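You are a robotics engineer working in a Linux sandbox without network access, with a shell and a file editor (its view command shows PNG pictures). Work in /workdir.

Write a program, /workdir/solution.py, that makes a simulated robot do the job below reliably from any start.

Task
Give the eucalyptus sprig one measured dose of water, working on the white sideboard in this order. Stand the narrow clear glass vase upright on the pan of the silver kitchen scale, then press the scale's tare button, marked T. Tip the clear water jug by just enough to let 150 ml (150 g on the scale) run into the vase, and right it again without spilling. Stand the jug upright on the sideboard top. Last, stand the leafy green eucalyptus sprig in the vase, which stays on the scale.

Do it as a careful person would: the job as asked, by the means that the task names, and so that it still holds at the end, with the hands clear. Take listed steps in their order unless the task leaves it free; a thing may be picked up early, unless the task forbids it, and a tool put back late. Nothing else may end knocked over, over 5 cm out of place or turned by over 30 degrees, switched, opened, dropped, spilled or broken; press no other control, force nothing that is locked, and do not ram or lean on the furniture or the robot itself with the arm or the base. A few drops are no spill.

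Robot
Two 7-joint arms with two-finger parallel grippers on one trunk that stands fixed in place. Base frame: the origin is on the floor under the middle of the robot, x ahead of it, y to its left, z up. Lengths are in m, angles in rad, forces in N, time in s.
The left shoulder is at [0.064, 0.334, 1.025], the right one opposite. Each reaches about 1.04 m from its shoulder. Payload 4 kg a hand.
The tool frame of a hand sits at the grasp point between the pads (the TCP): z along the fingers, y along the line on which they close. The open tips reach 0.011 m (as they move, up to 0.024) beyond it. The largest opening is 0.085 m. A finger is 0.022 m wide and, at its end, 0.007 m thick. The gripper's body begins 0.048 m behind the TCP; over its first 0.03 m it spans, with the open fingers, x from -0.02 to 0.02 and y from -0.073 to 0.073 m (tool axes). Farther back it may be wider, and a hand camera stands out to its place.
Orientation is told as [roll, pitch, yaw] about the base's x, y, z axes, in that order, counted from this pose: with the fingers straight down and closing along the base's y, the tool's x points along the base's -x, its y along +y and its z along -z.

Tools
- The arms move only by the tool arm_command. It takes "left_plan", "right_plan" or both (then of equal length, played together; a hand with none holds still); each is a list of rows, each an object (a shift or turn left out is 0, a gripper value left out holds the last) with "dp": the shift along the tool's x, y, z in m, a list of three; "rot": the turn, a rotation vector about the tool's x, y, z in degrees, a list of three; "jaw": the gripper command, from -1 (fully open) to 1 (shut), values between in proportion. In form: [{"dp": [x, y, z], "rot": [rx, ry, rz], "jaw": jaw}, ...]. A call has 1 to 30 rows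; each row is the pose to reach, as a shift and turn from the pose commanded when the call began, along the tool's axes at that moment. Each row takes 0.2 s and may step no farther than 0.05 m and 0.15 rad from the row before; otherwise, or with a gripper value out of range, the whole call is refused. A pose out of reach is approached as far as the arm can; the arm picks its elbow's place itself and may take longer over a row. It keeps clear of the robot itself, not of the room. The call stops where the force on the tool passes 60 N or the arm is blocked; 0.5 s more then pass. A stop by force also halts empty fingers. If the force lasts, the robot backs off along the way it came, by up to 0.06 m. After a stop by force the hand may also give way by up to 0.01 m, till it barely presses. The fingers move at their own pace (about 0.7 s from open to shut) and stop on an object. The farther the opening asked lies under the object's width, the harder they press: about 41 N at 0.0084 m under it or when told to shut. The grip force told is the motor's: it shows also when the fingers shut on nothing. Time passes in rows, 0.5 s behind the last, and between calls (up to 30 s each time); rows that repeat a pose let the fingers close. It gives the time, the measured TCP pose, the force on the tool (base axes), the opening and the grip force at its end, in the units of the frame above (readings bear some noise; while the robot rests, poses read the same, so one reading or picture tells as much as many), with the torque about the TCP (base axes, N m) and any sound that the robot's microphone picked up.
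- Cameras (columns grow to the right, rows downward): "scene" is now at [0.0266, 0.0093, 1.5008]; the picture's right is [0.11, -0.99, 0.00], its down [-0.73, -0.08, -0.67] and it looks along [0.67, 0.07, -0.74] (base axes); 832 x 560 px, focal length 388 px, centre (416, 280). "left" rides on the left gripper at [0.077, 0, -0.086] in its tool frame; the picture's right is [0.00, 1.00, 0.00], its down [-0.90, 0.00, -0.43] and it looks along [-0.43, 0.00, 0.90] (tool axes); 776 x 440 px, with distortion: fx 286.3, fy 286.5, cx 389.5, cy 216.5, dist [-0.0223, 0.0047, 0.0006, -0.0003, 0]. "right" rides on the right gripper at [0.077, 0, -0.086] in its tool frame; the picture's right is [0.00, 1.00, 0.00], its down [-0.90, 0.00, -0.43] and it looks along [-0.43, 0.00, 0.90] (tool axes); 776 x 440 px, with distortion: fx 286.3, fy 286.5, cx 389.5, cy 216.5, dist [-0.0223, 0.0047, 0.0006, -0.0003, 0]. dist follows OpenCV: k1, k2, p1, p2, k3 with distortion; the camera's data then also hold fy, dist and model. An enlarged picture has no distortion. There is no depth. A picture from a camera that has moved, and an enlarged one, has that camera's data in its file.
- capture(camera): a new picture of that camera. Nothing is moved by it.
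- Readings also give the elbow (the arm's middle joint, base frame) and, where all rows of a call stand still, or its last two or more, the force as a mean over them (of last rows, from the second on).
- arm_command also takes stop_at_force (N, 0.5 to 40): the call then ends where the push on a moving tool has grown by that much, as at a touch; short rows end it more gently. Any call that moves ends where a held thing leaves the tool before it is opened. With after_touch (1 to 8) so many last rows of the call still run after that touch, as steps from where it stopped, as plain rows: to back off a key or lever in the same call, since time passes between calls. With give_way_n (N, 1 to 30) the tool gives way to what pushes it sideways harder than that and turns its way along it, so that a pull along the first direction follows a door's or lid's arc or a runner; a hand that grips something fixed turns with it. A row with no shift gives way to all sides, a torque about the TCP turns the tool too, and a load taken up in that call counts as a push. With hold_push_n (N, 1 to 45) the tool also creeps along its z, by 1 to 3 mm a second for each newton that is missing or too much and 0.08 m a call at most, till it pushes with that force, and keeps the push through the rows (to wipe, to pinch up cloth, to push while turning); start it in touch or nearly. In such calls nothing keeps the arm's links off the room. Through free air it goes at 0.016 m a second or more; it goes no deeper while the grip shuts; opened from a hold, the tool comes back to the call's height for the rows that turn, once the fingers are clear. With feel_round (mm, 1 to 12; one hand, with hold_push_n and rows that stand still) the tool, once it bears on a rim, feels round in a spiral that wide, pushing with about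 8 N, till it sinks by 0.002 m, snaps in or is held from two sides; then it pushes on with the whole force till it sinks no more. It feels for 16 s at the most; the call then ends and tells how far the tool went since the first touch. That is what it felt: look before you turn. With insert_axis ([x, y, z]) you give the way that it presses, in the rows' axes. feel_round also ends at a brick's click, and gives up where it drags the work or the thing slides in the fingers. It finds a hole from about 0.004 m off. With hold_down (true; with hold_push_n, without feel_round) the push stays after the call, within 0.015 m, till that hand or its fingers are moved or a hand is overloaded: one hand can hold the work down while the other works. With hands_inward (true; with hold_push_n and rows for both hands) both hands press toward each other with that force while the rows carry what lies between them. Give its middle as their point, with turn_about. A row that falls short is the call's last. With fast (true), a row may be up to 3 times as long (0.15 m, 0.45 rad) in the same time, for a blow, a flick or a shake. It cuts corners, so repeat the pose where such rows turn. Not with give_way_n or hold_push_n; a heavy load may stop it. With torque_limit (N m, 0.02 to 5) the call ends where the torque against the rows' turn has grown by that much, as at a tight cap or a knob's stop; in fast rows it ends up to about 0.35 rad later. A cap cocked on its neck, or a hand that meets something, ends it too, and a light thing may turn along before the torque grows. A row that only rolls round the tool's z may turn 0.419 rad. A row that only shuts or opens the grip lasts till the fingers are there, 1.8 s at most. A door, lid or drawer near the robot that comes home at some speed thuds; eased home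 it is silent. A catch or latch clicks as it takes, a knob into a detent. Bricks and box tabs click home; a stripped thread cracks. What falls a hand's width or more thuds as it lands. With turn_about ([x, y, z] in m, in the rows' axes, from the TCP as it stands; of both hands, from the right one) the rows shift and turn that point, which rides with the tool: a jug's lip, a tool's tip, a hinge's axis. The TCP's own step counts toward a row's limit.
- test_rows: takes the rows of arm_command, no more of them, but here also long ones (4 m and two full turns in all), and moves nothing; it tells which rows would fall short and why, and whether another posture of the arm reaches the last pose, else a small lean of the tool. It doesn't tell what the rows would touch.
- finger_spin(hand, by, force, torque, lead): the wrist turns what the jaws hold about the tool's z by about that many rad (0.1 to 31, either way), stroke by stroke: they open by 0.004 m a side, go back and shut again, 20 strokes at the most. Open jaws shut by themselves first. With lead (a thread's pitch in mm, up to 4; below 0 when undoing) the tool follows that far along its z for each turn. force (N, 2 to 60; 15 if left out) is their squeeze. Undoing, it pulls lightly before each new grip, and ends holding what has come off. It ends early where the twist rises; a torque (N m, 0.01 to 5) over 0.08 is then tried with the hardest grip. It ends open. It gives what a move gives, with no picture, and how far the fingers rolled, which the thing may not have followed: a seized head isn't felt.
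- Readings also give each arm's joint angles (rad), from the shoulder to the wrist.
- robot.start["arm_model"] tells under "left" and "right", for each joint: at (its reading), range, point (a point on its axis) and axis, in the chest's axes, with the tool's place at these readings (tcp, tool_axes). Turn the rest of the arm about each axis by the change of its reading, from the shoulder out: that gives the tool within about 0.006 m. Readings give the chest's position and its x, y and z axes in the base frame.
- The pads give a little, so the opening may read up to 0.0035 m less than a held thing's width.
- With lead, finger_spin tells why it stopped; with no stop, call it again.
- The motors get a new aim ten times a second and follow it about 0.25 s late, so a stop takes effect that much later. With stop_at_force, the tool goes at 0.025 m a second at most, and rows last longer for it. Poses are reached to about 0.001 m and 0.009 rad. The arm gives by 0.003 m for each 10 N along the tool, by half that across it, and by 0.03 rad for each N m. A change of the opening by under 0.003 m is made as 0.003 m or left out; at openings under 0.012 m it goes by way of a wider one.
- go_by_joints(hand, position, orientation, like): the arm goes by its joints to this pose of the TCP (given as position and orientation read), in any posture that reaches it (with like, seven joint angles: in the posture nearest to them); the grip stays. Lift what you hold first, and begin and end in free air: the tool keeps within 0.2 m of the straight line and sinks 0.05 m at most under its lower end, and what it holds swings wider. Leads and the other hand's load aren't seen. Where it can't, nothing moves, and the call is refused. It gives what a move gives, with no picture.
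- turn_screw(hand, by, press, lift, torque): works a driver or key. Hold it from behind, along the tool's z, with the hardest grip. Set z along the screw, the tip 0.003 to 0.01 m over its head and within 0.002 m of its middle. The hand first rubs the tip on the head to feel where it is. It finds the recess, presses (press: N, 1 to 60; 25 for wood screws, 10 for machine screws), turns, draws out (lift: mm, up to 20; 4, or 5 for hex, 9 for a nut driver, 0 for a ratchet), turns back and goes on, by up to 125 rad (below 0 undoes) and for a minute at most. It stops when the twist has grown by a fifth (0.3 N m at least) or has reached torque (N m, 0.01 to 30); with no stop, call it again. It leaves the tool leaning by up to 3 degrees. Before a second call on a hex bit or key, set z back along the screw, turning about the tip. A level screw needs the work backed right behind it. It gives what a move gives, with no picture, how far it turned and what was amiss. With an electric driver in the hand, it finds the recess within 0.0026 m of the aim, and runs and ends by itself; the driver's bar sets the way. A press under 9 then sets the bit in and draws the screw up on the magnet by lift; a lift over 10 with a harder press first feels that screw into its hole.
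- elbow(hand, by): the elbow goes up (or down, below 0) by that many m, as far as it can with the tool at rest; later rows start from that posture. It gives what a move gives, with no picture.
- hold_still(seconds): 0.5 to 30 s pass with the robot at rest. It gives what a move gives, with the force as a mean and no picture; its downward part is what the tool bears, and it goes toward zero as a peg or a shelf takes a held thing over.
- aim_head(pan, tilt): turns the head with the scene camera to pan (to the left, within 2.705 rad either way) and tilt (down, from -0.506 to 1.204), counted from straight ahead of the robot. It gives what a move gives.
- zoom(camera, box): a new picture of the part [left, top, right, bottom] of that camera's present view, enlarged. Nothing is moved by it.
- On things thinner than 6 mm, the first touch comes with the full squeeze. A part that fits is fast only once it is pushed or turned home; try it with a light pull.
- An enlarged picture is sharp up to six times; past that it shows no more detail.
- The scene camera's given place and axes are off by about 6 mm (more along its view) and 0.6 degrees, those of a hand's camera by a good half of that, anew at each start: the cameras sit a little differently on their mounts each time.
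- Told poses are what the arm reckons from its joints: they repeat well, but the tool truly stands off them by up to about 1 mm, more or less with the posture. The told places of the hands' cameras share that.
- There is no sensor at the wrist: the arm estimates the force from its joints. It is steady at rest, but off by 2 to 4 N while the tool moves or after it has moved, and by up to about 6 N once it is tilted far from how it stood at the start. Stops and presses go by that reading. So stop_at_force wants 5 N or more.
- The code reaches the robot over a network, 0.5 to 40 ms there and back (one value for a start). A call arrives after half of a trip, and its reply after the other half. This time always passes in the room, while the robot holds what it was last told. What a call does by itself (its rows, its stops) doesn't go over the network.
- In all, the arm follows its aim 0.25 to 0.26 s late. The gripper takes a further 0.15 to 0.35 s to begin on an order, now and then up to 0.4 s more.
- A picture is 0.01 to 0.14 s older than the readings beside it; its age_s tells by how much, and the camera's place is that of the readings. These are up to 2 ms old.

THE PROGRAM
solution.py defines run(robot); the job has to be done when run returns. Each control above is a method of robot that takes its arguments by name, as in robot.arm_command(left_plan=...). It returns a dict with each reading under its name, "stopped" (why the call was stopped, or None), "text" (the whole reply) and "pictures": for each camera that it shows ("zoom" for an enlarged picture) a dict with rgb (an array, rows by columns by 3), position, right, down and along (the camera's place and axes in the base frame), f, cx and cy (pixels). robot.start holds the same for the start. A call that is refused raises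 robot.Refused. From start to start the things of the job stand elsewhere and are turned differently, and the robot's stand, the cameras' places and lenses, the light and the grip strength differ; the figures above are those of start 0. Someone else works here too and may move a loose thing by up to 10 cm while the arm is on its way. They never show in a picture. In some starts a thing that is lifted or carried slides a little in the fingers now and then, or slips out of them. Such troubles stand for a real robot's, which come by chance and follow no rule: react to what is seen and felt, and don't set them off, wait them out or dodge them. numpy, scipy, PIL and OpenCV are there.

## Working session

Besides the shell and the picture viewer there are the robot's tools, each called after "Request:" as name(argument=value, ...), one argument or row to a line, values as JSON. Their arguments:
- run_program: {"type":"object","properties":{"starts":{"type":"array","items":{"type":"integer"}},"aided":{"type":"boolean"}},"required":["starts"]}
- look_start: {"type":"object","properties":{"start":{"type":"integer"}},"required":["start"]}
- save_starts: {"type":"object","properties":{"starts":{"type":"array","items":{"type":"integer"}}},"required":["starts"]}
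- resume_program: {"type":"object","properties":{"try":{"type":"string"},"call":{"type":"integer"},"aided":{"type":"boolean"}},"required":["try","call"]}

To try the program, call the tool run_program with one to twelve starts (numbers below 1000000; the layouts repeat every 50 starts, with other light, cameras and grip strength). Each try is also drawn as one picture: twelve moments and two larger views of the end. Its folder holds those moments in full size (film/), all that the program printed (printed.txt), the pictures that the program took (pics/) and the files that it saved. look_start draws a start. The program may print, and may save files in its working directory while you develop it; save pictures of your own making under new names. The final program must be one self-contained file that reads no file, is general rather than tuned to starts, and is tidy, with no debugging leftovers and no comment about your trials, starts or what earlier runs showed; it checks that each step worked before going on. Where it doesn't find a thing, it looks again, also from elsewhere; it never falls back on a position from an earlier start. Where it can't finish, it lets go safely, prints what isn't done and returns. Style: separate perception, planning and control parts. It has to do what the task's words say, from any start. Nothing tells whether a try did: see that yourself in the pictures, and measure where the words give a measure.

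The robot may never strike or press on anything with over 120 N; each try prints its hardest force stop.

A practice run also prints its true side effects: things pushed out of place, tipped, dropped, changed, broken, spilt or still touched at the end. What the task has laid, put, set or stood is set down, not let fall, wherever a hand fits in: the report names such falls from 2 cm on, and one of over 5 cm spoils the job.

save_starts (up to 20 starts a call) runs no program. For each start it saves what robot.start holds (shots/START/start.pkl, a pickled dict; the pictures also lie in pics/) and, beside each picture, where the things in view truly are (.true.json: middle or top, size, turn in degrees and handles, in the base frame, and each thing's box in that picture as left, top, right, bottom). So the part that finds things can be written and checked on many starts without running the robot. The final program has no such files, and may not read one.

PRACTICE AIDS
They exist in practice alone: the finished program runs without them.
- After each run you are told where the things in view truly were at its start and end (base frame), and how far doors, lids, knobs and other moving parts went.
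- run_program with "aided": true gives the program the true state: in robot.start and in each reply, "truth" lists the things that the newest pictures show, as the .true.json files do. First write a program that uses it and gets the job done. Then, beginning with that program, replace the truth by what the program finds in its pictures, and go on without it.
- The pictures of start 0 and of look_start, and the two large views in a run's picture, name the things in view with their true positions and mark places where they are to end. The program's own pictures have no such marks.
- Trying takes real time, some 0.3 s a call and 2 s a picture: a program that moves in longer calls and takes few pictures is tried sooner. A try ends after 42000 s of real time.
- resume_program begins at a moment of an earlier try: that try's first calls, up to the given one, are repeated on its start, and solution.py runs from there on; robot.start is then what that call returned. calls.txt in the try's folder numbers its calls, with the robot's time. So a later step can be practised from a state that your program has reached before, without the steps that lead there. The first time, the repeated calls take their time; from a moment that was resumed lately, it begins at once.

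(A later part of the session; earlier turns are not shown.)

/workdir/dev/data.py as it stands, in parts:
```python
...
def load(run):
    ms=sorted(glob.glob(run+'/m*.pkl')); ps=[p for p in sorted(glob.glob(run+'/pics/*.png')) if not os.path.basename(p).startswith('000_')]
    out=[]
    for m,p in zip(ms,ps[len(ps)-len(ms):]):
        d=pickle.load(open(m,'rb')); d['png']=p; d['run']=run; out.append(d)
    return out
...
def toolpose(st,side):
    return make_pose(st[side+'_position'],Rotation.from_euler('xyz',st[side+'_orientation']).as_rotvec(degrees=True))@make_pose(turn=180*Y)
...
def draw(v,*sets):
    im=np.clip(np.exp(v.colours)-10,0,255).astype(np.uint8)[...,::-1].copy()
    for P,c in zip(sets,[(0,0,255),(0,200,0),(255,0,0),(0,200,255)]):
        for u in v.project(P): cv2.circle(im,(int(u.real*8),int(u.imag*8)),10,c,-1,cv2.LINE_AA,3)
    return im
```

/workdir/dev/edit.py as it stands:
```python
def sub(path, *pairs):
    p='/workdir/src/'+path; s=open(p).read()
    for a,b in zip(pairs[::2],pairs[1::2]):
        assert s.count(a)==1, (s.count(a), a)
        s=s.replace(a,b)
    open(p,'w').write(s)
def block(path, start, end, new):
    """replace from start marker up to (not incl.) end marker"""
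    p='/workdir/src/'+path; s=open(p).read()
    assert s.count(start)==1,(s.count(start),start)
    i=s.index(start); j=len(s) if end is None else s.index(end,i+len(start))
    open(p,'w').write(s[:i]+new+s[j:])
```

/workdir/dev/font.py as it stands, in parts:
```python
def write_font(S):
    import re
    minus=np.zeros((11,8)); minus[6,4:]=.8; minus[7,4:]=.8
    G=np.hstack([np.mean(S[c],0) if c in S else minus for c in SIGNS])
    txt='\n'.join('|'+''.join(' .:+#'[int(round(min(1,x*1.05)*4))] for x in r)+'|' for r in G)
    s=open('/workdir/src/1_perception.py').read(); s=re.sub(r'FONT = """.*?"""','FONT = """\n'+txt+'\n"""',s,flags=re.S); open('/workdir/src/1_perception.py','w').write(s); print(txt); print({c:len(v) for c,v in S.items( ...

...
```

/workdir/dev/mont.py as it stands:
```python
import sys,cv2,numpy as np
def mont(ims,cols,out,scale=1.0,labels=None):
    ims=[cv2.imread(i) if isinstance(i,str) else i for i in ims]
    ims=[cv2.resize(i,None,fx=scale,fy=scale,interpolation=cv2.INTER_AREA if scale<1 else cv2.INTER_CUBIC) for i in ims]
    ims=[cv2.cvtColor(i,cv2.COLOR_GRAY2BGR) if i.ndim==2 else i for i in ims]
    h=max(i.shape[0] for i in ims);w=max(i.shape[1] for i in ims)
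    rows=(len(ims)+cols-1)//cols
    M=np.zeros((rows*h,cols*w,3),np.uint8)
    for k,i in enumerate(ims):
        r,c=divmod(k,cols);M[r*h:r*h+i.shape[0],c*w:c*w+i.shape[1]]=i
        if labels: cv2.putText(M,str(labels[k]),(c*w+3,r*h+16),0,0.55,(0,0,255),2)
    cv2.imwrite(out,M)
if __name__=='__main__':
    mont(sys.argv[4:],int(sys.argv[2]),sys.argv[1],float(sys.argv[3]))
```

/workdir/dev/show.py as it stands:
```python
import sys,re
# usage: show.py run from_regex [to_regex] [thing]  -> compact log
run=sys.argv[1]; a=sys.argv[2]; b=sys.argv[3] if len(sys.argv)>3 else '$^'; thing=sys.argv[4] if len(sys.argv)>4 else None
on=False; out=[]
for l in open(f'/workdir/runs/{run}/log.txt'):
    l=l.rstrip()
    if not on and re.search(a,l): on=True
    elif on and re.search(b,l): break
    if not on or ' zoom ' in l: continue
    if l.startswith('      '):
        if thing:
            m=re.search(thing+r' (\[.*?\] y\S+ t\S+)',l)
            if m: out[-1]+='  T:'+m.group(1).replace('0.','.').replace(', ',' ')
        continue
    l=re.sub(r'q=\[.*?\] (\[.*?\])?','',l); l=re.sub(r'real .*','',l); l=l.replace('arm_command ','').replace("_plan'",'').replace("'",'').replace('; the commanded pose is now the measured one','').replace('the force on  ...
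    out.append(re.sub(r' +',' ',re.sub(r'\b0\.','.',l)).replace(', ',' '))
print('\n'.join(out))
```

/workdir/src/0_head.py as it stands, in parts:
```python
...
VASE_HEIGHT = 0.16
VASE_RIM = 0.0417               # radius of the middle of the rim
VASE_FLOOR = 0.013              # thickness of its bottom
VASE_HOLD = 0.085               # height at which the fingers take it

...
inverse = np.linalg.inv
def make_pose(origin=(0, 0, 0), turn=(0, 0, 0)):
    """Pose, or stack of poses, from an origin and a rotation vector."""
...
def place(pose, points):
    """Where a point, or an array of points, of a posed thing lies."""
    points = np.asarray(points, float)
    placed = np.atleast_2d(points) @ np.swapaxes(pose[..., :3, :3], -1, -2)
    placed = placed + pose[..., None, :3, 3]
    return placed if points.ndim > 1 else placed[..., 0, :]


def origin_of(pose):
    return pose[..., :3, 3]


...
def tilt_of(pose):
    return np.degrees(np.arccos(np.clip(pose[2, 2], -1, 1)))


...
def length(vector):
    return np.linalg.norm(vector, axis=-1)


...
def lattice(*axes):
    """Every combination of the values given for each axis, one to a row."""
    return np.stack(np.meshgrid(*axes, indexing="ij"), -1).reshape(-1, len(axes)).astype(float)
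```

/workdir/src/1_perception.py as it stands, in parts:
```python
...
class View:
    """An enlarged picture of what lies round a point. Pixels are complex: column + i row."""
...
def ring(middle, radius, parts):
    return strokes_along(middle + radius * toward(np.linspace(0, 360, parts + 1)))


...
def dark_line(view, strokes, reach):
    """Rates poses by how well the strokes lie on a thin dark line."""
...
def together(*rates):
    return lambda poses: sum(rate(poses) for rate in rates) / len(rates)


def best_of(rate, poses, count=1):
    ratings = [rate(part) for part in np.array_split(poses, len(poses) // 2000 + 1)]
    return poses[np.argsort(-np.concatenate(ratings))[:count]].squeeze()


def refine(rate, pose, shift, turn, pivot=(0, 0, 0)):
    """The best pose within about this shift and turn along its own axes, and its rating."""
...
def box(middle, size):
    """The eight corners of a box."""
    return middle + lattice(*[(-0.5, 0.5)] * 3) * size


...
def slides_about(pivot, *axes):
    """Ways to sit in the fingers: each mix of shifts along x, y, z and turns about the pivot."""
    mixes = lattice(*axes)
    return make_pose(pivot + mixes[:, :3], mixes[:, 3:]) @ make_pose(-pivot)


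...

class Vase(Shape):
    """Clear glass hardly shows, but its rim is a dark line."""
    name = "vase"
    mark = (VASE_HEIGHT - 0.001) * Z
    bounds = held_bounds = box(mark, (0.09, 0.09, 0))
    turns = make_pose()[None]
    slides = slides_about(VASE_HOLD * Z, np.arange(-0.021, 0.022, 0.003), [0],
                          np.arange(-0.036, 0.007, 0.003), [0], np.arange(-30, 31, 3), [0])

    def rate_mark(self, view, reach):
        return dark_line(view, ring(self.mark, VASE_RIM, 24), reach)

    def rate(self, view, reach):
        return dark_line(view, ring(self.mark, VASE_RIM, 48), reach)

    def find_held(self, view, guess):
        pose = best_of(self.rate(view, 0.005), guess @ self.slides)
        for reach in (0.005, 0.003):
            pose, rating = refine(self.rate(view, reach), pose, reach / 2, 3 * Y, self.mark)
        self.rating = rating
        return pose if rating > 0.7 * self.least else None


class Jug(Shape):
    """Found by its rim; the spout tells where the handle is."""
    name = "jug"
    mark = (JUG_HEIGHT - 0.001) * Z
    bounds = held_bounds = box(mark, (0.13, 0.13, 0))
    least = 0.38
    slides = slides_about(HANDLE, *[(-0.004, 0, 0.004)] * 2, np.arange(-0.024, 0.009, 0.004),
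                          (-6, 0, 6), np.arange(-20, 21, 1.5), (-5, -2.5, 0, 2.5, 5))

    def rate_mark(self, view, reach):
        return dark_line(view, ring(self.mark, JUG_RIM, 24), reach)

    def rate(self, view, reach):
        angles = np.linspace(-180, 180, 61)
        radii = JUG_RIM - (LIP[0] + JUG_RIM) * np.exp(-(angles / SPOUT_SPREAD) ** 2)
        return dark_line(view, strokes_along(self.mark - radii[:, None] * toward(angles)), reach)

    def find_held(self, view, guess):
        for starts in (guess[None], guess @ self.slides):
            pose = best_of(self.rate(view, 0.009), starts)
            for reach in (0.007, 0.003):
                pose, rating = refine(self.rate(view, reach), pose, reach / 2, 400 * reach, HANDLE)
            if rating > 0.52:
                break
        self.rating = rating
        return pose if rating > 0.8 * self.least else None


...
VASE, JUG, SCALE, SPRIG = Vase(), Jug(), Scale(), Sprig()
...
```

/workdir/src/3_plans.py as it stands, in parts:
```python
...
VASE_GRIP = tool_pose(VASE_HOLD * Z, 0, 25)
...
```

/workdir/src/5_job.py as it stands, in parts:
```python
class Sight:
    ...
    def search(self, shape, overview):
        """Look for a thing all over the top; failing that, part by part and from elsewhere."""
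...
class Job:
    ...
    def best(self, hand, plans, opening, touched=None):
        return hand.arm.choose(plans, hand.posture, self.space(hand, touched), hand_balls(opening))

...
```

```bash
cd /workdir && cat dev/base.py dev/tagged.py; python3 dev/show.py 033_start109 '## stand_vase' '## tare' vase | tail -32
```

```text
import numpy as np, cv2, pickle, time, os, json
from scipy.spatial.transform import Rotation as Rot
R0=np.diag([-1.,1,-1])
def rpy2R(r): return Rot.from_euler('xyz',r).as_matrix()@R0
def R2rpy(R): return Rot.from_matrix(R@R0.T).as_euler('xyz')
def unit(v): v=np.asarray(v,float); return v/np.linalg.norm(v)
def frame(z,x):
    z=unit(z); x=np.asarray(x,float); x=unit(x-z*(x@z)); return np.column_stack([x,np.cross(z,x),z])
class B:
    def __init__(s,robot): s.r=robot; s.st=dict(robot.start); s.n=0
    def up(s,d):
        s.st.update(d); return d
    def pose(s,h): return np.array(s.st[h+'_position']),rpy2R(s.st[h+'_orientation'])
    def move(s,h,p=None,R=None,jaw=None,step=0.04,astep=0.13,**kw):
        p0,Ra=s.pose(h)
        p=p0 if p is None else np.array(p,float); R=Ra if R is None else R
        rv=Rot.from_matrix(Ra.T@R).as_rotvec()
        n=max(1,int(np.ceil(max(np.linalg.norm(p-p0)/step,np.linalg.norm(rv)/astep))))
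        P=[(p0+(p-p0)*k/n,Ra@Rot.from_rotvec(rv*k/n).as_matrix()) for k in range(1,n+1)]
        for i in range(0,n,30):
            pc,Rc=s.pose(h)
            rows=[{'dp':(Rc.T@(q-pc)).tolist(),'rot':np.degrees(Rot.from_matrix(Rc.T@Q).as_rotvec()).tolist()} for q,Q in P[i:i+30]]
            if jaw is not None:
                for r in rows: r['jaw']=jaw
            d=s.up(s.r.arm_command(**{h+'_plan':rows},**kw))
            if d['stopped']: print('STOPPED',d['stopped']); break
        return d
    def save(s,name,pic):
        pickle.dump(pic,open(name+'.pkl','wb'))
def proj(c,P):
    d=np.asarray(P,float)-c['position']; z=d@c['along']
    return np.stack([c['cx']+c['f']*(d@c['right'])/z,c['cy']+c['f']*(d@c['down'])/z],-1)
def rotm(axis,a):
    x,y,z=axis; K=np.array([[0,-z,y],[z,0,-x],[-y,x,0]]); return np.eye(3)+np.sin(a)*K+(1-np.cos(a))*K@K
class Kin:
    def __init__(s,start,h):
        m=start['arm_model'][h]; C=np.array(start['chest axes']).T; o=np.array(start['chest position'])
        s.at=np.array(m['at']); s.rng=np.array(m['range']); s.pt=np.array(m['point'])@C.T+o
        s.ax=np.array([unit(a) for a in m['axis']])@C.T; s.tcp=C@np.array(m['tcp'])+o; s.R=C@np.array(m['tool_axes']).T
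    def fk(s,q):
        R=np.eye(3); t=np.zeros(3); P=[];A=[]
        for i in range(7):
            P.append(R@s.pt[i]+t); A.append(R@s.ax[i])
            Q=rotm(s.ax[i],q[i]-s.at[i]); t=t+R@(s.pt[i]-Q@s.pt[i]); R=R@Q
        return R@s.tcp+t,R@s.R,np.array(P),np.array(A)
    def ik(s,p,R,q0,it=80,margin=0.05):
        q=np.array(q0,float)
        for _ in range(it):
            x,Q,P,A=s.fk(q)
            e=np.r_[p-x,0.3*Rot.from_matrix(R@Q.T).as_rotvec()]
            if np.linalg.norm(e)<3e-4: return q
            J=np.vstack([np.cross(A,x-P).T,0.3*A.T])
            dq=J.T@np.linalg.solve(J@J.T+4e-4*np.eye(6),e)
            dq*=min(1,0.3/np.abs(dq).max())
            q=np.clip(q+dq,s.rng[:,0]+margin,s.rng[:,1]-margin)
        return None
def aim(az,down,roll=0):
    az,down,roll=np.radians([az,down,roll])
    z=np.array([np.cos(az)*np.cos(down),np.sin(az)*np.cos(down),-np.sin(down)])
    x=np.array([np.cos(az)*np.sin(down),np.sin(az)*np.sin(down),np.cos(down)])
    return frame(z,x)@rotm([0,0,1],roll)
def go(b,h,p,R,seed=None):
    k=Kin(b.r.start,h); q=k.ik(np.array(p,float),R,seed if seed is not None else [0,0.3,0,2.0,0,-0.6,0])
    print('ik',None if q is None else q.round(2))
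    kw={} if q is None else {'like':q.tolist()}
    d=b.up(b.r.go_by_joints(hand=h,position=list(map(float,p)),orientation=R2rpy(R).tolist(),**kw))
    print('go',h,d['stopped'],d['time'],d[h+'_position'],d[h+'_orientation'],d[h+'_joint angles']); return d
def zoom_at(b,cam,P,size,name):
    c=b.r.capture(camera=cam)['pictures'][cam]; b.save(name+'_full',c)
    u,v=proj(c,P); w=size/2*c['f']/((np.array(P)-c['position'])@c['along']); H,W=c['rgb'].shape[:2]
    d=b.r.zoom(camera=cam,box=[max(0,int(u-w*W/H)),max(0,int(v-w)),min(W,int(u+w*W/H)),min(H,int(v+w))]); print(d['text'])
    b.save(name,d['pictures']['zoom']); return d
def truth(b,name,cap=True):
    d=b.r.capture(camera='scene') if cap else b.st
    for t in d['truth']:
        if t['name']==name: return t
def jaw(b,h,j):
    d=b.up(b.r.arm_command(**{h+'_plan':[{'jaw':j}]})); print('jaw',d[h+'_gripper_width'],d[h+'_gripper_force'],d['stopped'],d['time']); return d
def ft(b,h,tag=''):
    d=b.up(b.r.hold_still(seconds=0.6)); print(tag,'F',d[h+'_force'],d[h+'_ft_torque'],'w',d[h+'_gripper_width'],d[h+'_gripper_force'],'p',d[h+'_position'],[l for l in d['text'].split('\n') if 'mean' in l or 'sound' in l])
def path(b,h,P,**kw):
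    for i in range(0,len(P),30):
        pc,Rc=b.pose(h)
        rows=[{'dp':(Rc.T@(q-pc)).tolist(),'rot':np.degrees(Rot.from_matrix(Rc.T@Q).as_rotvec()).tolist()} for q,Q in P[i:i+30]]
        d=b.up(b.r.arm_command(**{h+'_plan':rows},**kw))
        if d['stopped']: print('STOPPED',d['stopped']); break
    return d
def jugpose(J):
    c=np.array(J['centre']); hh=np.array(J['handles'][0])-c; return c,hh
def sag(b,tag=''):
    J=truth(b,'water jug',False); p,R=b.pose('left'); cc,hh=jugpose(J)
    print(tag,'t',b.st['time'],'tilt',J['tilt'],'yaw',J['yaw'],'hand pt',(R.T@(cc+hh-p)).round(3),'foot',J['foot_top_z'][0],'w',b.st['left_gripper_width'],b.st['left_gripper_force'],b.st['left_ft_torque'],b.st['left_force'][2])
import warnings; warnings.simplefilter('ignore')
def torques(k,q,W,com):
    x,R,P,A=k.fk(q); S,E,Wr=P[1],P[3],P[5]
    M=[(1.164,S+(E-S)*.236,1),(1.164,S+(E-S)*.78,2),(.93,E+(Wr-E)*.24,3),(.678,E+(Wr-E)*.866,4),(.678,Wr+R[:,2]*.045,5),(.5,Wr+R[:,2]*.14,6),(1.0,Wr+R[:,2]*.22,6),(W/9.81,x+R@com,6)]
    return np.array([sum(A[j]@np.cross(c-P[j],[0,0,-9.81*m]) for m,c,l in M if l>=j) for j in range(7)])
def hd(a): a=np.radians(a); return np.array([np.cos(a),np.sin(a),0])
def js(b,tag=''):
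    J=truth(b,'water jug',False); A=np.array(J['centre'])-.027*hd(J['yaw'])
    print(tag,'t',b.st['time'],'A',A.round(3),'tilt',J['tilt'],'yaw',J['yaw'],'foot',J['foot_top_z'][0],'w',b.st['left_gripper_width'],b.st['left_gripper_force'],b.st['left_ft_torque'],b.st['left_force']); A[2]=.82; return A,J['yaw']
exec(open('/workdir/dev/data.py').read())
# tagged.py run tag slice cols scale
run='/workdir/runs/'+sys.argv[1]
D=[d for d in load(run) if d['tag']==sys.argv[2] or sys.argv[2]=='*']
sel=eval('D['+sys.argv[3]+']'); sel=sel if isinstance(sel,list) else [sel]
print([(d['camera'],os.path.basename(d['png'])[:3],d['st']['time']) for d in sel])
os.system(f'python3 dev/mont.py dev/v/w.png {sys.argv[4]} {sys.argv[5]} '+' '.join(d['png'] for d in sel))
 > glance vase right .03 [609 -296 820] y0 t0.0 r=.51
 > plan ([down clear] 2.1 [.54 .41 -.32 2.23 -1.56 -1.2 .58])
41 t=36.7 go_by_joints {hand: right} p=[.5227 -.2466 1.0117] w=.0853 g=.1 F=[-1.1 3.1 -.7]   T:[.606 -.293 .9] y92.0 t0
42 t=37.7 hold_still {seconds: .5} p=[.4559 .4724 1.2109] w=.0853 g=.1 F=[1.3 .5 -.8]   T:[.606 -.293 .9] y92.0 t0
 > glance vase right .03 [607 -294 820] y0 t0.0 r=.50
44 t=39.7 {right: 7} p=[.5556 -.2641 .9321] w=.0853 g=.0 F=[-1.3 1.6 -.5]   T:[.606 -.293 .9] y92.0 t0
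 > glance vase right .02 [608 -294 820] y0 t0.0 r=.52
46 t=43.4 {right: 16 stop_at_force: 10} p=[.6068 -.2944 .905] w=.0853 g=.1 F=[.0 2.3 1.0]   T:[.606 -.293 .9] y92.0 t0
47 t=45.0 {right: 1} p=[.6078 -.2941 .9048] w=.0707 g=40.7 F=[-.2 2.9 .5]   T:[.607 -.294 .9] y91.0 t0
48 t=46.7 {right: 6} p=[.6077 -.295 .9452] w=.0707 g=40.9 F=[-1.8 1.3 -3.2]   T:[.607 -.295 .94] y91.0 t0
 > glance scale scene .02 [724 -49 838] y-1 t0.0 r=.54
 > held vase [657 -325 874] y-30 t24.9 r=.25 inhand [-40. . 83.]
51 t=51.4 {right: 20} p=[.6903 -.0327 .9491] w=.0707 g=40.4 F=[-.3 1.8 -3.8]   T:[.688 -.032 .945] y99.0 t25
 > held vase [697 -35 860] y-20 t6.5 r=.31 inhand [-51. . 73.]
53 t=53.0 {right: 5} p=[.6951 -.035 .9402] w=.0707 g=40.3 F=[-.4 2.0 -2.8]   T:[.693 -.034 .936] y10.0 t19
54 t=55.3 {right: 19 stop_at_force: 5.5} p=[.6938 -.0349 .9287] w=.0707 g=40.3 F=[-1.7 2.5 -2.0] stopped in row 9 (right hand): touch; the commanded pose now lies on the rows line as far along as the tool got   T:[.692 -.034 .924] y10.0 t18
55 t=56.8 {right: 14 stop_at_force: 5.5} p=[.6946 -.0357 .9288] w=.0707 g=40.1 F=[-1.1 2.7 -1.8] stopped in row 5 (right hand): touch; the commanded pose now lies on the rows line as far along as the tool got   T:[.692 -.035 .924] y10.0 t18
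 > held vase [684 -32 844] y-20 t11.9 r=.41 inhand [-69. 1. 50.]
57 t=58.5 {right: 6} p=[.7048 -.0384 .9377] w=.0707 g=39.9 F=[-1.1 2.4 -4.6]   T:[.703 -.038 .933] y101.0 t7
58 t=60.8 {right: 19 stop_at_force: 5.5} p=[.7057 -.0381 .926] w=.0707 g=40.2 F=[-1.0 2.2 -1.4] stopped in row 9 (right hand): touch; the commanded pose now lies on the rows line as far along as the tool got   T:[.704 -.038 .921] y101.0 t7
59 t=62.2 {right: 14 stop_at_force: 5.5} p=[.7052 -.0381 .9259] w=.0707 g=40.2 F=[.1 2.0 -1.4] stopped in row 4 (right hand): touch; the commanded pose now lies on the rows line as far along as the tool got   T:[.704 -.038 .921] y101.0 t6
 > held vase [696 -35 841] y-20 t6.5 r=.35 inhand [-77. -. 36.]
61 t=63.8 {right: 5} p=[.7117 -.0418 .9375] w=.0707 g=40.2 F=[-1.0 1.4 -3.2]   T:[.711 -.041 .932] y102.0 t0
62 t=66.5 {right: 19 stop_at_force: 5.5} p=[.712 -.0418 .9231] w=.0707 g=40.4 F=[-.9 2.9 -1.7] stopped in row 11 (right hand): touch; the commanded pose now lies on the rows line as far along as the tool got   T:[.711 -.041 .918] y101.0 t0
63 t=67.8 {right: 13 stop_at_force: 5.5} p=[.7122 -.0417 .9231] w=.0707 g=40.4 F=[-.5 2.7 -1.3] stopped in row 4 (right hand): touch; the commanded pose now lies on the rows line as far along as the tool got   T:[.711 -.041 .918] y101.0 t0
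 > held vase [709 -41 838] y-20 t1.5 r=.39 inhand [-78. -. 33.]
65 t=69.2 {right: 1} p=[.7123 -.0417 .9234] w=.0853 g=.0 F=[-.7 3.0 .5]   T:[.711 -.041 .918] y101.0 t0
66 t=72.3 {right: 13} p=[.6009 -.0013 1.028] w=.0853 g=.0 F=[-1.3 2.1 .1]   T:[.711 -.041 .918] y101.0 t0
 > glance scale right .03 [727 -47 838] y-0 t0.0 r=.56
 > glance scale right .03 [727 -47 838] y-0 t0.0 r=.56
 > glance vase right .03 [712 -42 838] y0 t0.0 r=.63
 > glance vase right .03 [712 -42 838] y0 t0.0 r=.62
```

```bash
cd /workdir && cat dev/data.py dev/mont.py; cat > dev/heldvase.py <<'E'
exec(open('/workdir/dev/data.py').read())
import re,glob
def held_cases(pattern):
    out=[]
    for run in sorted(glob.glob('/workdir/runs/'+pattern)):
        L=open(run+'/log.txt').read().split('\n'); nums=[]
        for i,l in enumerate(L):
            if '## tare' in l: break
            if ' zoom ' in l and ' held ' in l: nums.append(int(l.split()[0]))
        D=[d for d in load(run) if d['tag']=='held'][:len(nums)]
        for k,d in enumerate(D): d['run']=run.split('/')[-1]; d['k']=k; out.append(d)
    return out
E
python3 - <<'E'
exec(open('/workdir/dev/heldvase.py').read())
C=held_cases('03[23]*'); print(len(C), C[0].keys())
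sel=[d for d in C if d['k']==0 and d['run'].split('start')[1] in('15','26','109','107','108','105','28','27','29')]
print([d['run'] for d in sel])
os.system('python3 dev/mont.py dev/v/w.png 3 0.6 '+' '.join(d['png'] for d in sel))
E
```

```text
import sys,glob,pickle,json,os,time
sys.path.insert(0,'/workdir/dev')
for f in sorted(glob.glob('/workdir/src/[0-4]*.py')): exec(compile(open(f).read(),f,'exec'))
exec(open('/workdir/dev/wrap.py').read())
from mont import mont
def load(run):
    ms=sorted(glob.glob(run+'/m*.pkl')); ps=[p for p in sorted(glob.glob(run+'/pics/*.png')) if not os.path.basename(p).startswith('000_')]
    out=[]
    for m,p in zip(ms,ps[len(ps)-len(ms):]):
        d=pickle.load(open(m,'rb')); d['png']=p; d['run']=run; out.append(d)
    return out
def pic(d):
    p=dict(d['pic']); p['rgb']=cv2.imread(d['png'])[...,::-1].copy(); return p
RUNS=sorted(glob.glob('/workdir/runs/012_*')+glob.glob('/workdir/runs/013_*'))
def pick(camera,kind,tag,runs=None):
    return [d for r in (runs or RUNS) for d in load(r) if (d['camera'],d['kind'],d['tag'])==(camera,kind,tag)]
def undist(p):
    p=dict(p)
    if p.get('dist') is not None:
        K=np.array([[p['f'],0,p['cx']-.5],[0,p['fy'],p['cy']-.5],[0,0,1]]); K2=K.copy(); K2[1,1]=p['f']
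        p['rgb']=cv2.undistort(p['rgb'],K,np.array(p['dist'],float),None,K2); p['dist']=None
    return p
def toolpose(st,side):
    return make_pose(st[side+'_position'],Rotation.from_euler('xyz',st[side+'_orientation']).as_rotvec(degrees=True))@make_pose(turn=180*Y)
def pads(tip=.011,back=-.0265,half=.0425,w=.011):
    out=[]
    for s in (-1,1):
        a=[strokes_along(np.array(c)*(1,s,1),n) for c,n in (([(w,half+.001,back),(w,half+.001,tip-.003)],8),([(w-.003,half,tip),(.003-w,half,tip)],8),([(-w,half,tip-.004),(-w,half,back)],8),([(w,half+.0065,back),(w,half+.0015,back)],4))]
        a=np.vstack(a); out.append(a if s>0 else a[::-1])
    return np.vstack(out)
_st=pickle.load(open('/workdir/shots/0/start.pkl','rb'))
MOUNT={s:inverse(toolpose(_st,s))@camera_pose(_st['pictures'][s]) for s in('left','right')}
_c={}
def corr(run,side):
    if side=='scene': return np.zeros(3)
    if (run,side) not in _c:
        d=pick(side,'capture','rest',[run])[0]; p=undist(pic(d)); T=camera_pose(p)@inverse(MOUNT[side]); v=View(p,origin_of(T)); g=np.arange(-.012,.0121,.002)
        b=best_of(edge(v,-v.light,pads(),.001,.2),T@make_pose(lattice(g,g,g))); b,r=refine(edge(v,-v.light,pads(),.0004,.2),b,.0015,0)
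        _c[run,side]=(origin_of(T)-origin_of(b))@v.pose[:3,:3]
    return _c[run,side]
def view(d,point): return View(undist(pic(d)),point,corr(d['run'],d['camera']))
def rectify(v,pose,xr,yr,res=.00025,grid=.01):
    a=np.arange(xr[0],xr[1],res); b=np.arange(yr[1],yr[0],-res)
    P=place(pose,np.stack([*np.meshgrid(a,b),np.zeros((len(b),len(a)))],-1).reshape(-1,3)).reshape(len(b),len(a),3)
    im=np.clip(np.exp(sample(v.colours,v.project(P)))-10,0,255).astype(np.uint8)[...,::-1].copy()
    if grid:
        for x in np.arange(np.ceil(xr[0]/grid),xr[1]/grid):
            U=int(round((x*grid-xr[0])/res))
            if x%2==0: cv2.putText(im,'%d'%round(x*grid*1000),(U-10,12),0,0.4,(0,0,255),1)
            for y in np.arange(np.ceil(yr[0]/grid),yr[1]/grid):
                V=int(round((yr[1]-y*grid)/res)); cv2.circle(im,(U,V),1,(0,0,255) if (x%5==0 or y%5==0) else (255,0,0),-1)
                if y%2==0: cv2.putText(im,'%d'%round(y*grid*1000),(0,V+4),0,0.4,(0,0,255),1)
    return im
def draw(v,*sets):
    im=np.clip(np.exp(v.colours)-10,0,255).astype(np.uint8)[...,::-1].copy()
    for P,c in zip(sets,[(0,0,255),(0,200,0),(255,0,0),(0,200,255)]):
        for u in v.project(P): cv2.circle(im,(int(u.real*8),int(u.imag*8)),10,c,-1,cv2.LINE_AA,3)
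    return im
import sys,cv2,numpy as np
def mont(ims,cols,out,scale=1.0,labels=None):
    ims=[cv2.imread(i) if isinstance(i,str) else i for i in ims]
    ims=[cv2.resize(i,None,fx=scale,fy=scale,interpolation=cv2.INTER_AREA if scale<1 else cv2.INTER_CUBIC) for i in ims]
    ims=[cv2.cvtColor(i,cv2.COLOR_GRAY2BGR) if i.ndim==2 else i for i in ims]
    h=max(i.shape[0] for i in ims);w=max(i.shape[1] for i in ims)
    rows=(len(ims)+cols-1)//cols
    M=np.zeros((rows*h,cols*w,3),np.uint8)
    for k,i in enumerate(ims):
        r,c=divmod(k,cols);M[r*h:r*h+i.shape[0],c*w:c*w+i.shape[1]]=i
        if labels: cv2.putText(M,str(labels[k]),(c*w+3,r*h+16),0,0.55,(0,0,255),2)
    cv2.imwrite(out,M)
if __name__=='__main__':
    mont(sys.argv[4:],int(sys.argv[2]),sys.argv[1],float(sys.argv[3]))
63 dict_keys(['pic', 'camera', 'kind', 'truth', 'tag', 'st', 'png', 'run', 'k'])
['032_start15', '032_start26', '032_start27', '032_start28', '032_start29', '033_start105', '033_start107', '033_start108', '033_start109']
```

View /workdir/dev/v/w.png

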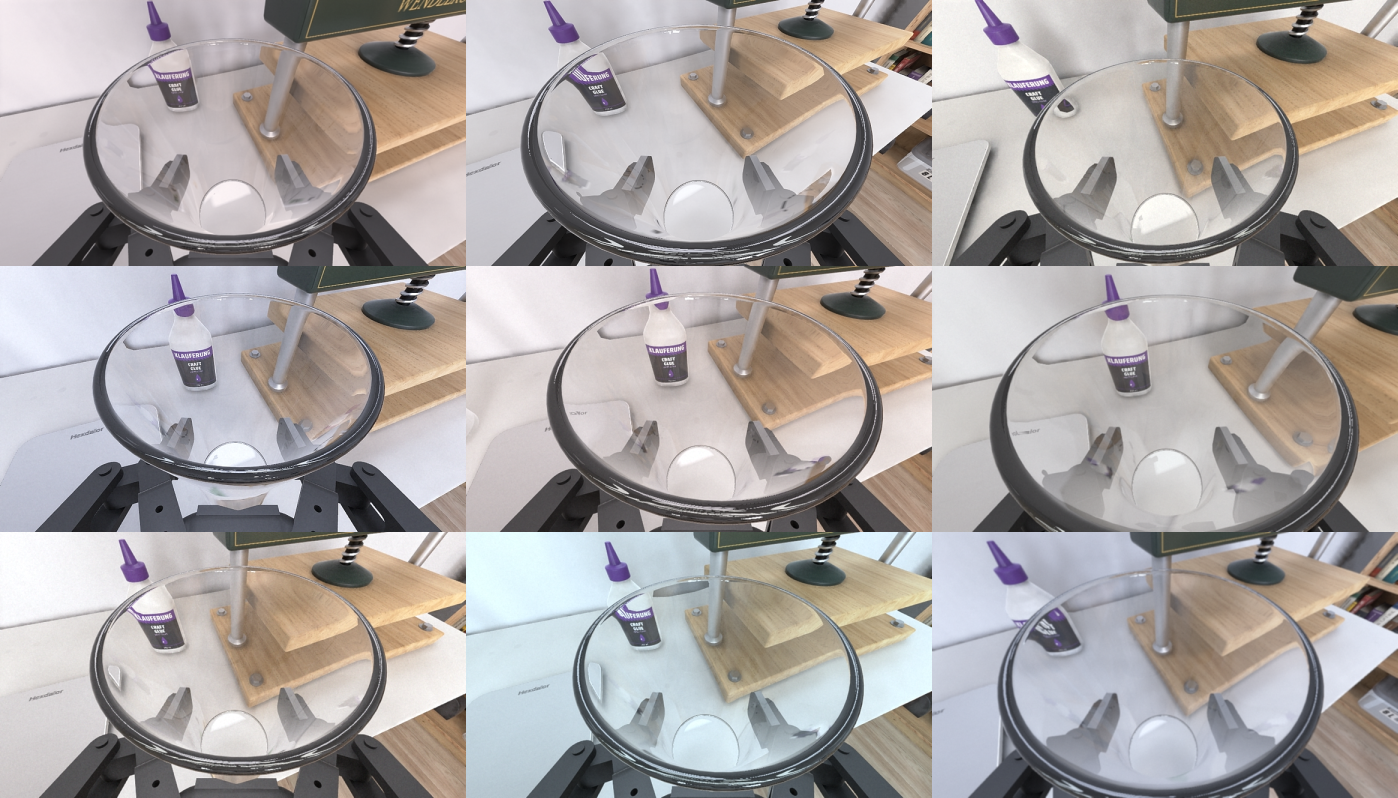

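```bash
cd /workdir && cat >> dev/heldvase.py <<'E'
def prep(d):
    L=open('/workdir/runs/'+d['run']+'/log.txt').read()
    m=re.search(r'survey wall \S+ \[.*?\] \[.*?\] \[(.*?)\]',L)
    c=np.array(m.group(1).split(),float)/1000 if m else np.zeros(3)
    tool=toolpose(d['st'],'right'); guess=tool@inverse(VASE_GRIP)
    return View(pic(d),place(guess,VASE.mark),c),guess
E
python3 - <<'E'
exec(open('/workdir/dev/heldvase.py').read())
C=[d for d in held_cases('03[0-3]*') if d['camera']=='right']
print([(d['run'],d['k'],d['truth']['glass vase']['tilt']) for d in C if d['run'][:3] in('030','031')])
ims=[]
for d in [d for d in C if d['k']==0][2:14]:
    v,g=prep(d); best=[]
    for r in np.arange(.018,.034,.001):
        rate=dark_line(v,ring(VASE_FLOOR*Z,r,32),0.002)
        p=best_of(rate,g@make_pose(lattice(np.arange(-.012,.0121,.001),np.arange(-.005,.0051,.001),[0])))
        best.append((rate(p[None])[0],r,origin_of(inverse(g)@p)))
    b=max(best,key=lambda b:b[0]); print(d['run'],np.round(b[0],2),round(b[1],4),b[2].round(3), round(v.scale))
    ims.append(draw(v,place(g,ring(VASE.mark,VASE_RIM,48)),place(g,ring(VASE_FLOOR*Z+b[2],b[1],32))))
for d in [d for d in C if d['run'][:3] in('030','031')]:
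    v,g=prep(d); ims.append(draw(v,place(g,ring(VASE.mark,VASE_RIM,48))))
mont(ims[:3]+ims[12:18],3,'dev/v/w.png',0.6)
E
```

```text
[]
032_start22 0.06 0.021 [ 0.012 -0.003  0.   ] 4946
032_start26 0.06 0.034 [-0.002  0.001  0.   ] 5754
032_start27 0.05 0.024 [-0.004  0.004  0.   ] 6050
032_start28 0.06 0.033 [0.001 0.    0.   ] 5054
032_start29 0.06 0.028 [0.005 0.003 0.   ] 5558
032_start3 0.04 0.018 [ 0.012 -0.003 -0.   ] 5495
033_start100 0.06 0.022 [ 0.009 -0.005  0.   ] 5075
033_start102 0.05 0.024 [0.008 0.005 0.   ] 4539
033_start104 0.03 0.033 [0.003 0.    0.   ] 5068
033_start105 0.03 0.034 [-0.001  0.     0.   ] 5872
033_start107 0.06 0.025 [0.008 0.004 0.   ] 5096
033_start108 0.08 0.034 [-0.003 -0.001  0.   ] 5024
```

View /workdir/dev/v/w.png

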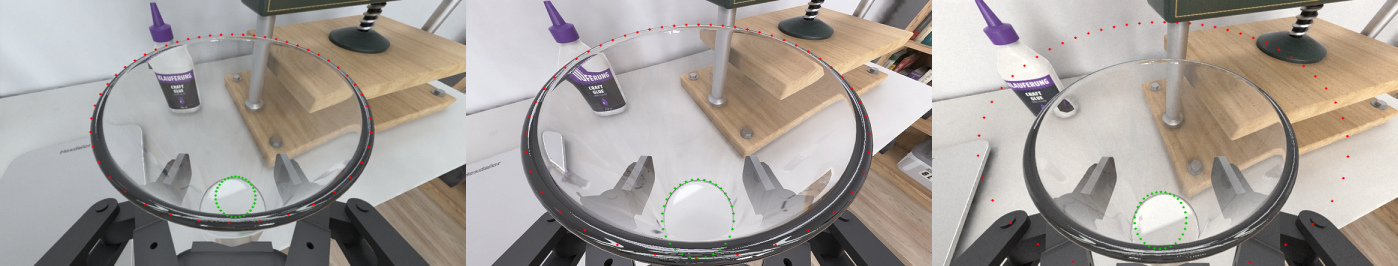

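```bash
cd /workdir && grep -c . runs/030_start22/log.txt runs/031_start9/log.txt; grep -h "held\|##" runs/030_start22/log.txt runs/031_start9/log.txt | cut -c1-120 | head -20; cat > dev/t_heldvase.py <<'E'
exec(open('/workdir/dev/heldvase.py').read())
C=[d for d in held_cases('03[2-3]*') if d['camera']=='right']
P=[(d,*prep(d)) for d in C]
for d,v,g in P: v.scale=v.focus/place(inverse(v.pose),place(g,VASE_HOLD*Z))[2]
for d,v,g in [p for p in P if p[0]['k']==0][:10]:
    best=[]
    for r in np.arange(.028,.037,.0005):
        rate=dark_line(v,ring(VASE_FLOOR*Z,r,32),0.002)
        p=best_of(rate,g@make_pose(lattice(np.arange(-.012,.0121,.0005),np.arange(-.004,.0041,.0005),[0])))
        best.append((rate(p[None])[0],r,origin_of(inverse(g)@p)))
    b=max(best,key=lambda b:b[0]); print(d['run'],np.round(b[0],2),round(b[1],4),b[2].round(4), round(v.scale))
E
python3 dev/t_heldvase.py
```

```text
runs/030_start22/log.txt:7
runs/031_start9/log.txt:7
5 zoom {'camera': 'right', 'box': [0, 0, 776, 440]} heldvase real 0.6
6 zoom {'camera': 'scene', 'box': [387, 221, 500, 297]} heldvase real 0.5
5 zoom {'camera': 'right', 'box': [0, 0, 776, 440]} heldvase real 0.5
6 zoom {'camera': 'scene', 'box': [463, 261, 582, 342]} heldvase real 0.5
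032_start1 0.18 0.0335 [ 0.0005 -0.      0.    ] 2541
032_start15 0.23 0.0325 [-0.001   0.0005  0.    ] 2516
032_start22 0.21 0.0335 [-0.002 -0.     0.   ] 2457
032_start26 0.29 0.0335 [-0.002   0.0005  0.    ] 2640
032_start27 0.19 0.031 [-0.012  -0.0005  0.    ] 2701
032_start28 0.19 0.0335 [-0.0005  0.      0.    ] 2483
032_start29 0.26 0.034 [-0.003   0.0015 -0.    ] 2600
032_start3 0.18 0.0325 [0.002  0.0005 0.    ] 2583
033_start100 0.23 0.033 [-0.0015  0.001  -0.    ] 2486
033_start102 0.19 0.033 [-0.0005 -0.0005  0.    ] 2350
```

```bash
cd /workdir && cat > dev/t_heldvase.py <<'E'
exec(open('/workdir/dev/heldvase.py').read())
C=[d for d in held_cases('03[2-9]*') if d['camera']=='right']
for r in ('030_start22','031_start9'):
    d=load('/workdir/runs/'+r)[0]; d['run']=r; d['k']=0; C.append(d)
P=[(d,*prep(d)) for d in C]
for d,v,g in P: v.scale=v.focus/place(inverse(v.pose),place(g,VASE_HOLD*Z))[2]
def make(rr,fr,w,pen):
    def f(v,guess):
        def rate(i):
            a=dark_line(v,ring(VASE.mark,VASE_RIM,48),rr[i]); b=dark_line(v,ring(VASE_FLOOR*Z,0.033,32),fr[i])
            return lambda p:(a(p)+w*b(p))/(1+w)
        pose=best_of(rate(0),guess@VASE.slides)
        for i in range(len(rr)): pose,r=refine(rate(i),pose,rr[i]/2,3*Y,VASE.mark)
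        return pose,r
    return f
V={'rim':make((.005,.003),(.003,.002),0,0),'a':make((.005,.003),(.003,.002),1,0),'b':make((.004,.003),(.004,.003),1,0),'c':make((.005,.003),(.003,.002),2,0),'d':make((.003,.002),(.003,.002),1,0),'e':make((.005,.003),(.0025,.0015),1,0)}
rng=np.random.default_rng(1)
for n,f in V.items():
    E=[];R=[];t0=time.time(); bad=[]
    for d,v,g in P:
        for j in range(2):
            gg=g if j==0 else g@slides_about(VASE_HOLD*Z,[rng.uniform(-.006,.006)],[0],[rng.uniform(0,.012)],[0],[rng.uniform(-12,12)],[0])[0]
            p,r=f(v,gg); T=d['truth']['glass vase']
            e=(tilt_of(p)-T['tilt'],length(place(p,.08*Z)-T['centre'])*1000); E.append(e);R.append(r)
            if abs(e[0])>3: bad.append((d['run'],d['k'],j,round(float(e[0]),1),round(float(r),2)))
    E=np.abs(E); print(n,'tilt',np.percentile(E[:,0],[50,90,100]).round(1),'pos',np.percentile(E[:,1],[50,90,100]).round(1),'r',np.percentile(R,[0,10,50]).round(2),'%.2fs'%((time.time()-t0)/len(R)),bad[:6],len(bad))
E
python3 dev/t_heldvase.py
```

```text
rim tilt [ 0.7  2.6 25.5] pos [ 2.2  7.9 26.2] r [0.01 0.4  0.53] 0.07s [('032_start15', 0, 0, 20.1, 0.29), ('032_start26', 0, 1, 20.0, 0.3), ('032_start26', 1, 0, -3.1, 0.53), ('032_start26', 1, 1, -3.0, 0.53), ('033_start108', 2, 0, 11.5, 0.36), ('033_start109', 0, 0, 25.5, 0.3)] 12
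a tilt [ 0.6  1.2 37.7] pos [ 1.1  3.5 21.9] r [0.01 0.28 0.33] 0.07s [('033_start109', 2, 0, -6.4, 0.24), ('033_start109', 2, 1, -6.3, 0.24), ('033_start116', 2, 1, 37.7, 0.3), ('030_start22', 0, 0, -3.2, 0.15), ('030_start22', 0, 1, -3.1, 0.15), ('031_start9', 0, 0, 19.3, 0.01)] 7
b tilt [ 0.5  1.  19.3] pos [ 1.3  3.2 26.7] r [0.01 0.27 0.32] 0.07s [('030_start22', 0, 0, -3.0, 0.14), ('030_start22', 0, 1, -3.0, 0.14), ('031_start9', 0, 0, 19.3, 0.01), ('031_start9', 0, 1, 19.3, 0.01)] 4
c tilt [ 0.6  1.3 19.6] pos [ 1.2  3.5 17.7] r [0.01 0.22 0.28] 0.07s [('032_start26', 0, 0, 7.9, 0.23), ('032_start28', 1, 1, 9.0, 0.23), ('033_start102', 1, 1, 9.9, 0.21), ('033_start112', 1, 1, 10.3, 0.25), ('030_start22', 0, 0, -3.1, 0.17), ('030_start22', 0, 1, -3.1, 0.17)] 8
d tilt [ 0.5  1.1 19.7] pos [ 1.4  3.6 22.5] r [0.01 0.26 0.33] 0.07s [('033_start100', 1, 0, 5.3, 0.33), ('033_start100', 1, 1, 10.5, 0.27), ('030_start22', 0, 0, -3.1, 0.14), ('030_start22', 0, 1, -3.1, 0.14), ('031_start9', 0, 0, 19.7, 0.01)] 5
e tilt [ 0.6  1.2 38.1] pos [ 1.1  3.4 33.1] r [0.01 0.28 0.34] 0.07s [('033_start109', 2, 0, -9.7, 0.21), ('033_start109', 2, 1, -6.3, 0.24), ('030_start22', 0, 0, -3.1, 0.15), ('030_start22', 0, 1, -3.2, 0.15), ('031_start9', 0, 0, 19.4, 0.01), ('031_start9', 0, 1, 38.1, 0.01)] 6
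```

```bash
cd /workdir && ls runs/030_start22/pics runs/031_start9/pics; cat runs/031_start9/log.txt | cut -c1-250; python3 dev/mont.py dev/v/w.png 2 0.7 $(ls runs/030_start22/pics/*.png | tail -2) $(ls runs/031_start9/pics/*.png | tail -2)
```

```text
runs/030_start22/pics:
050_left.json
050_left.png
051_right.json
051_right.png
053_scene.json
053_scene.png
054_zoom.json
054_zoom.png
055_zoom.json
055_zoom.png

runs/031_start9/pics:
048_left.json
048_left.png
049_right.json
049_right.png
051_scene.json
051_scene.png
052_zoom.json
052_zoom.png
053_zoom.json
053_zoom.png
1 capture {'camera': 'left'}  real 19.2
2 capture {'camera': 'right'}  real 1.3
3 t=45.4 aim_head {'pan': 0.05, 'tilt': 0.68} p=[0.4555, 0.4725, 1.211] q=[-0.37, -0.3, -0.02, 1.9, -0.01, 0.7, 0.01]  w=0.0851 g=0.1 F=[-2.3, -0.8, 1.5]   real 1.0
      vase [0.581, -0.215, 0.94] y98.0 t1 | jug [0.798, 0.146, 0.925] y13.0 t0 | sprig [0.602, 0.347, 0.828] y-99.0 t0
4 capture {'camera': 'scene'}  real 0.5
5 zoom {'camera': 'right', 'box': [0, 0, 776, 440]} heldvase real 0.5
6 zoom {'camera': 'scene', 'box': [463, 261, 582, 342]} heldvase real 0.5
```

View /workdir/dev/v/w.png

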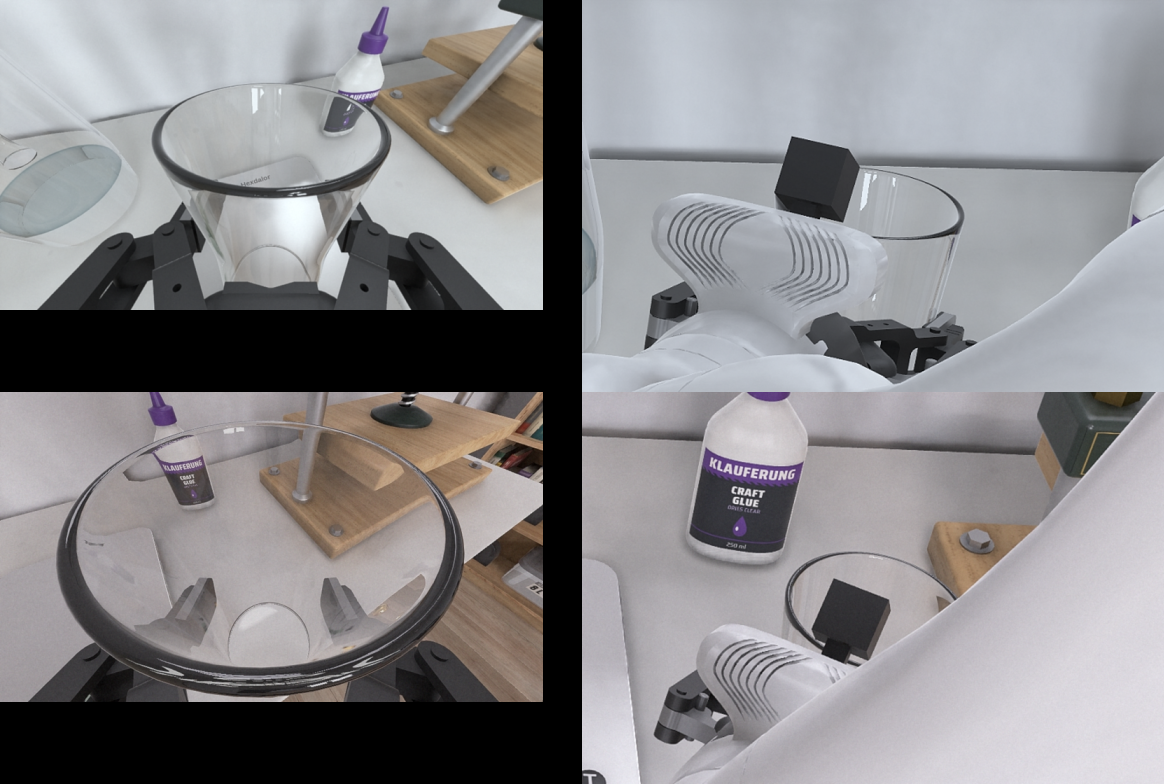

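```bash
cd /workdir && python3 - <<'E'
exec(open('dev/edit.py').read())
sub('0_head.py','''VASE_FLOOR = 0.013              # thickness of its bottom
''','''VASE_BORE = 0.033               # inner radius at its bottom
VASE_FLOOR = 0.013              # thickness of its bottom
''')
block('1_perception.py','class Vase(Shape):','class Jug(Shape):','''class Vase(Shape):
    """Clear glass hardly shows, but its rim is a dark line; from close by, so is its floor's."""
    name = "vase"
    mark = (VASE_HEIGHT - 0.001) * Z
    bounds = box(mark, (0.09, 0.09, 0))
    held_bounds = box(VASE_HOLD * Z, (0.09, 0.09, VASE_HEIGHT))
    turns = make_pose()[None]
    slides = [slides_about(VASE_HOLD * Z, np.arange(-0.021, 0.022, 0.003), [0],
                           np.arange(-0.036, 0.007, 0.003), [0], tilts, [0])
              for tilts in np.arange(-34, 35, 2).reshape(-1, 5)]

    def rate_mark(self, view, reach):
        return dark_line(view, ring(self.mark, VASE_RIM, 24), reach)

    def rate(self, view, reach):
        return dark_line(view, ring(self.mark, VASE_RIM, 48), reach)

    def find_held(self, view, guess):
        floor = ring(VASE_FLOOR * Z, VASE_BORE, 32)
        rough, fine = (together(self.rate(view, reach), dark_line(view, floor, reach))
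                       for reach in (0.004, 0.003))
        fits = [refine(fine, best_of(rough, guess @ slides), 0.002, 3 * Y, self.mark)
                for slides in self.slides]
        pose, rating = max(fits, key=lambda fit: fit[1])
        self.rating = rating
        return pose if rating > 0.2 else None


''')
E
cat > dev/t_heldvase.py <<'E'
exec(open('/workdir/dev/heldvase.py').read())
C=[d for d in held_cases('03[2-9]*') if d['camera']=='right']
for r in ('030_start22','031_start9'):
    for d in load('/workdir/runs/'+r)[-2:]: d['run']=r; d['k']=0; C.append(d)
P=[(d,*prep(d)) for d in C]
for d,v,g in P: v.scale=v.focus/place(inverse(v.pose),place(g,VASE_HOLD*Z))[2]
rng=np.random.default_rng(1)
E=[];R=[];t0=time.time()
for d,v,g in P:
    for j in range(4):
        gg=g if j==0 else g@slides_about(VASE_HOLD*Z,[rng.uniform(-.006,.006)],[0],[rng.uniform(0,.012)],[0],[rng.uniform(-12,12)],[0])[0]
        p=VASE.find_held(v,gg); T=d['truth']['glass vase']; r=VASE.rating
        if p is None: print(d['run'],d['camera'],d['k'],j,'None',round(float(r),2)); continue
        e=(tilt_of(p)-T['tilt'],length(place(p,.08*Z)-T['centre'])*1000); E.append(e);R.append(r)
        if abs(e[0])>2.5 or d['run'][:3] in ('030','031'): print(d['run'],d['camera'],d['k'],j,T['tilt'],np.round(e,1),round(float(r),2))
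E=np.abs(E); print('tilt',np.percentile(E[:,0],[50,90,100]).round(1),'pos',np.percentile(E[:,1],[50,90,100]).round(1),'r',np.percentile(R,[0,2,10,50]).round(2),'%.2fs'%((time.time()-t0)/len(R)))
E
python3 dev/t_heldvase.py
```

```text
030_start22 right 0 0 15 [1.9 2.3] 0.28
030_start22 right 0 1 15 [-0.3  5. ] 0.27
030_start22 right 0 2 15 [-0.3  5.1] 0.27
030_start22 right 0 3 15 [1.9 2.4] 0.28
030_start22 scene 0 0 None 0.15
030_start22 scene 0 1 None 0.15
030_start22 scene 0 2 None 0.1
030_start22 scene 0 3 None 0.15
031_start9 right 0 0 1 [0.  7.6] 0.31
031_start9 right 0 1 1 [0.1 7.6] 0.31
031_start9 right 0 2 1 [0.  7.6] 0.31
031_start9 right 0 3 1 [0.1 7.6] 0.31
031_start9 scene 0 0 None 0.18
031_start9 scene 0 1 None 0.18
031_start9 scene 0 2 None 0.18
031_start9 scene 0 3 None 0.18
tilt [0.5 1.  1.9] pos [1.3 3.1 7.6] r [0.21 0.26 0.28 0.32] 0.18s
```

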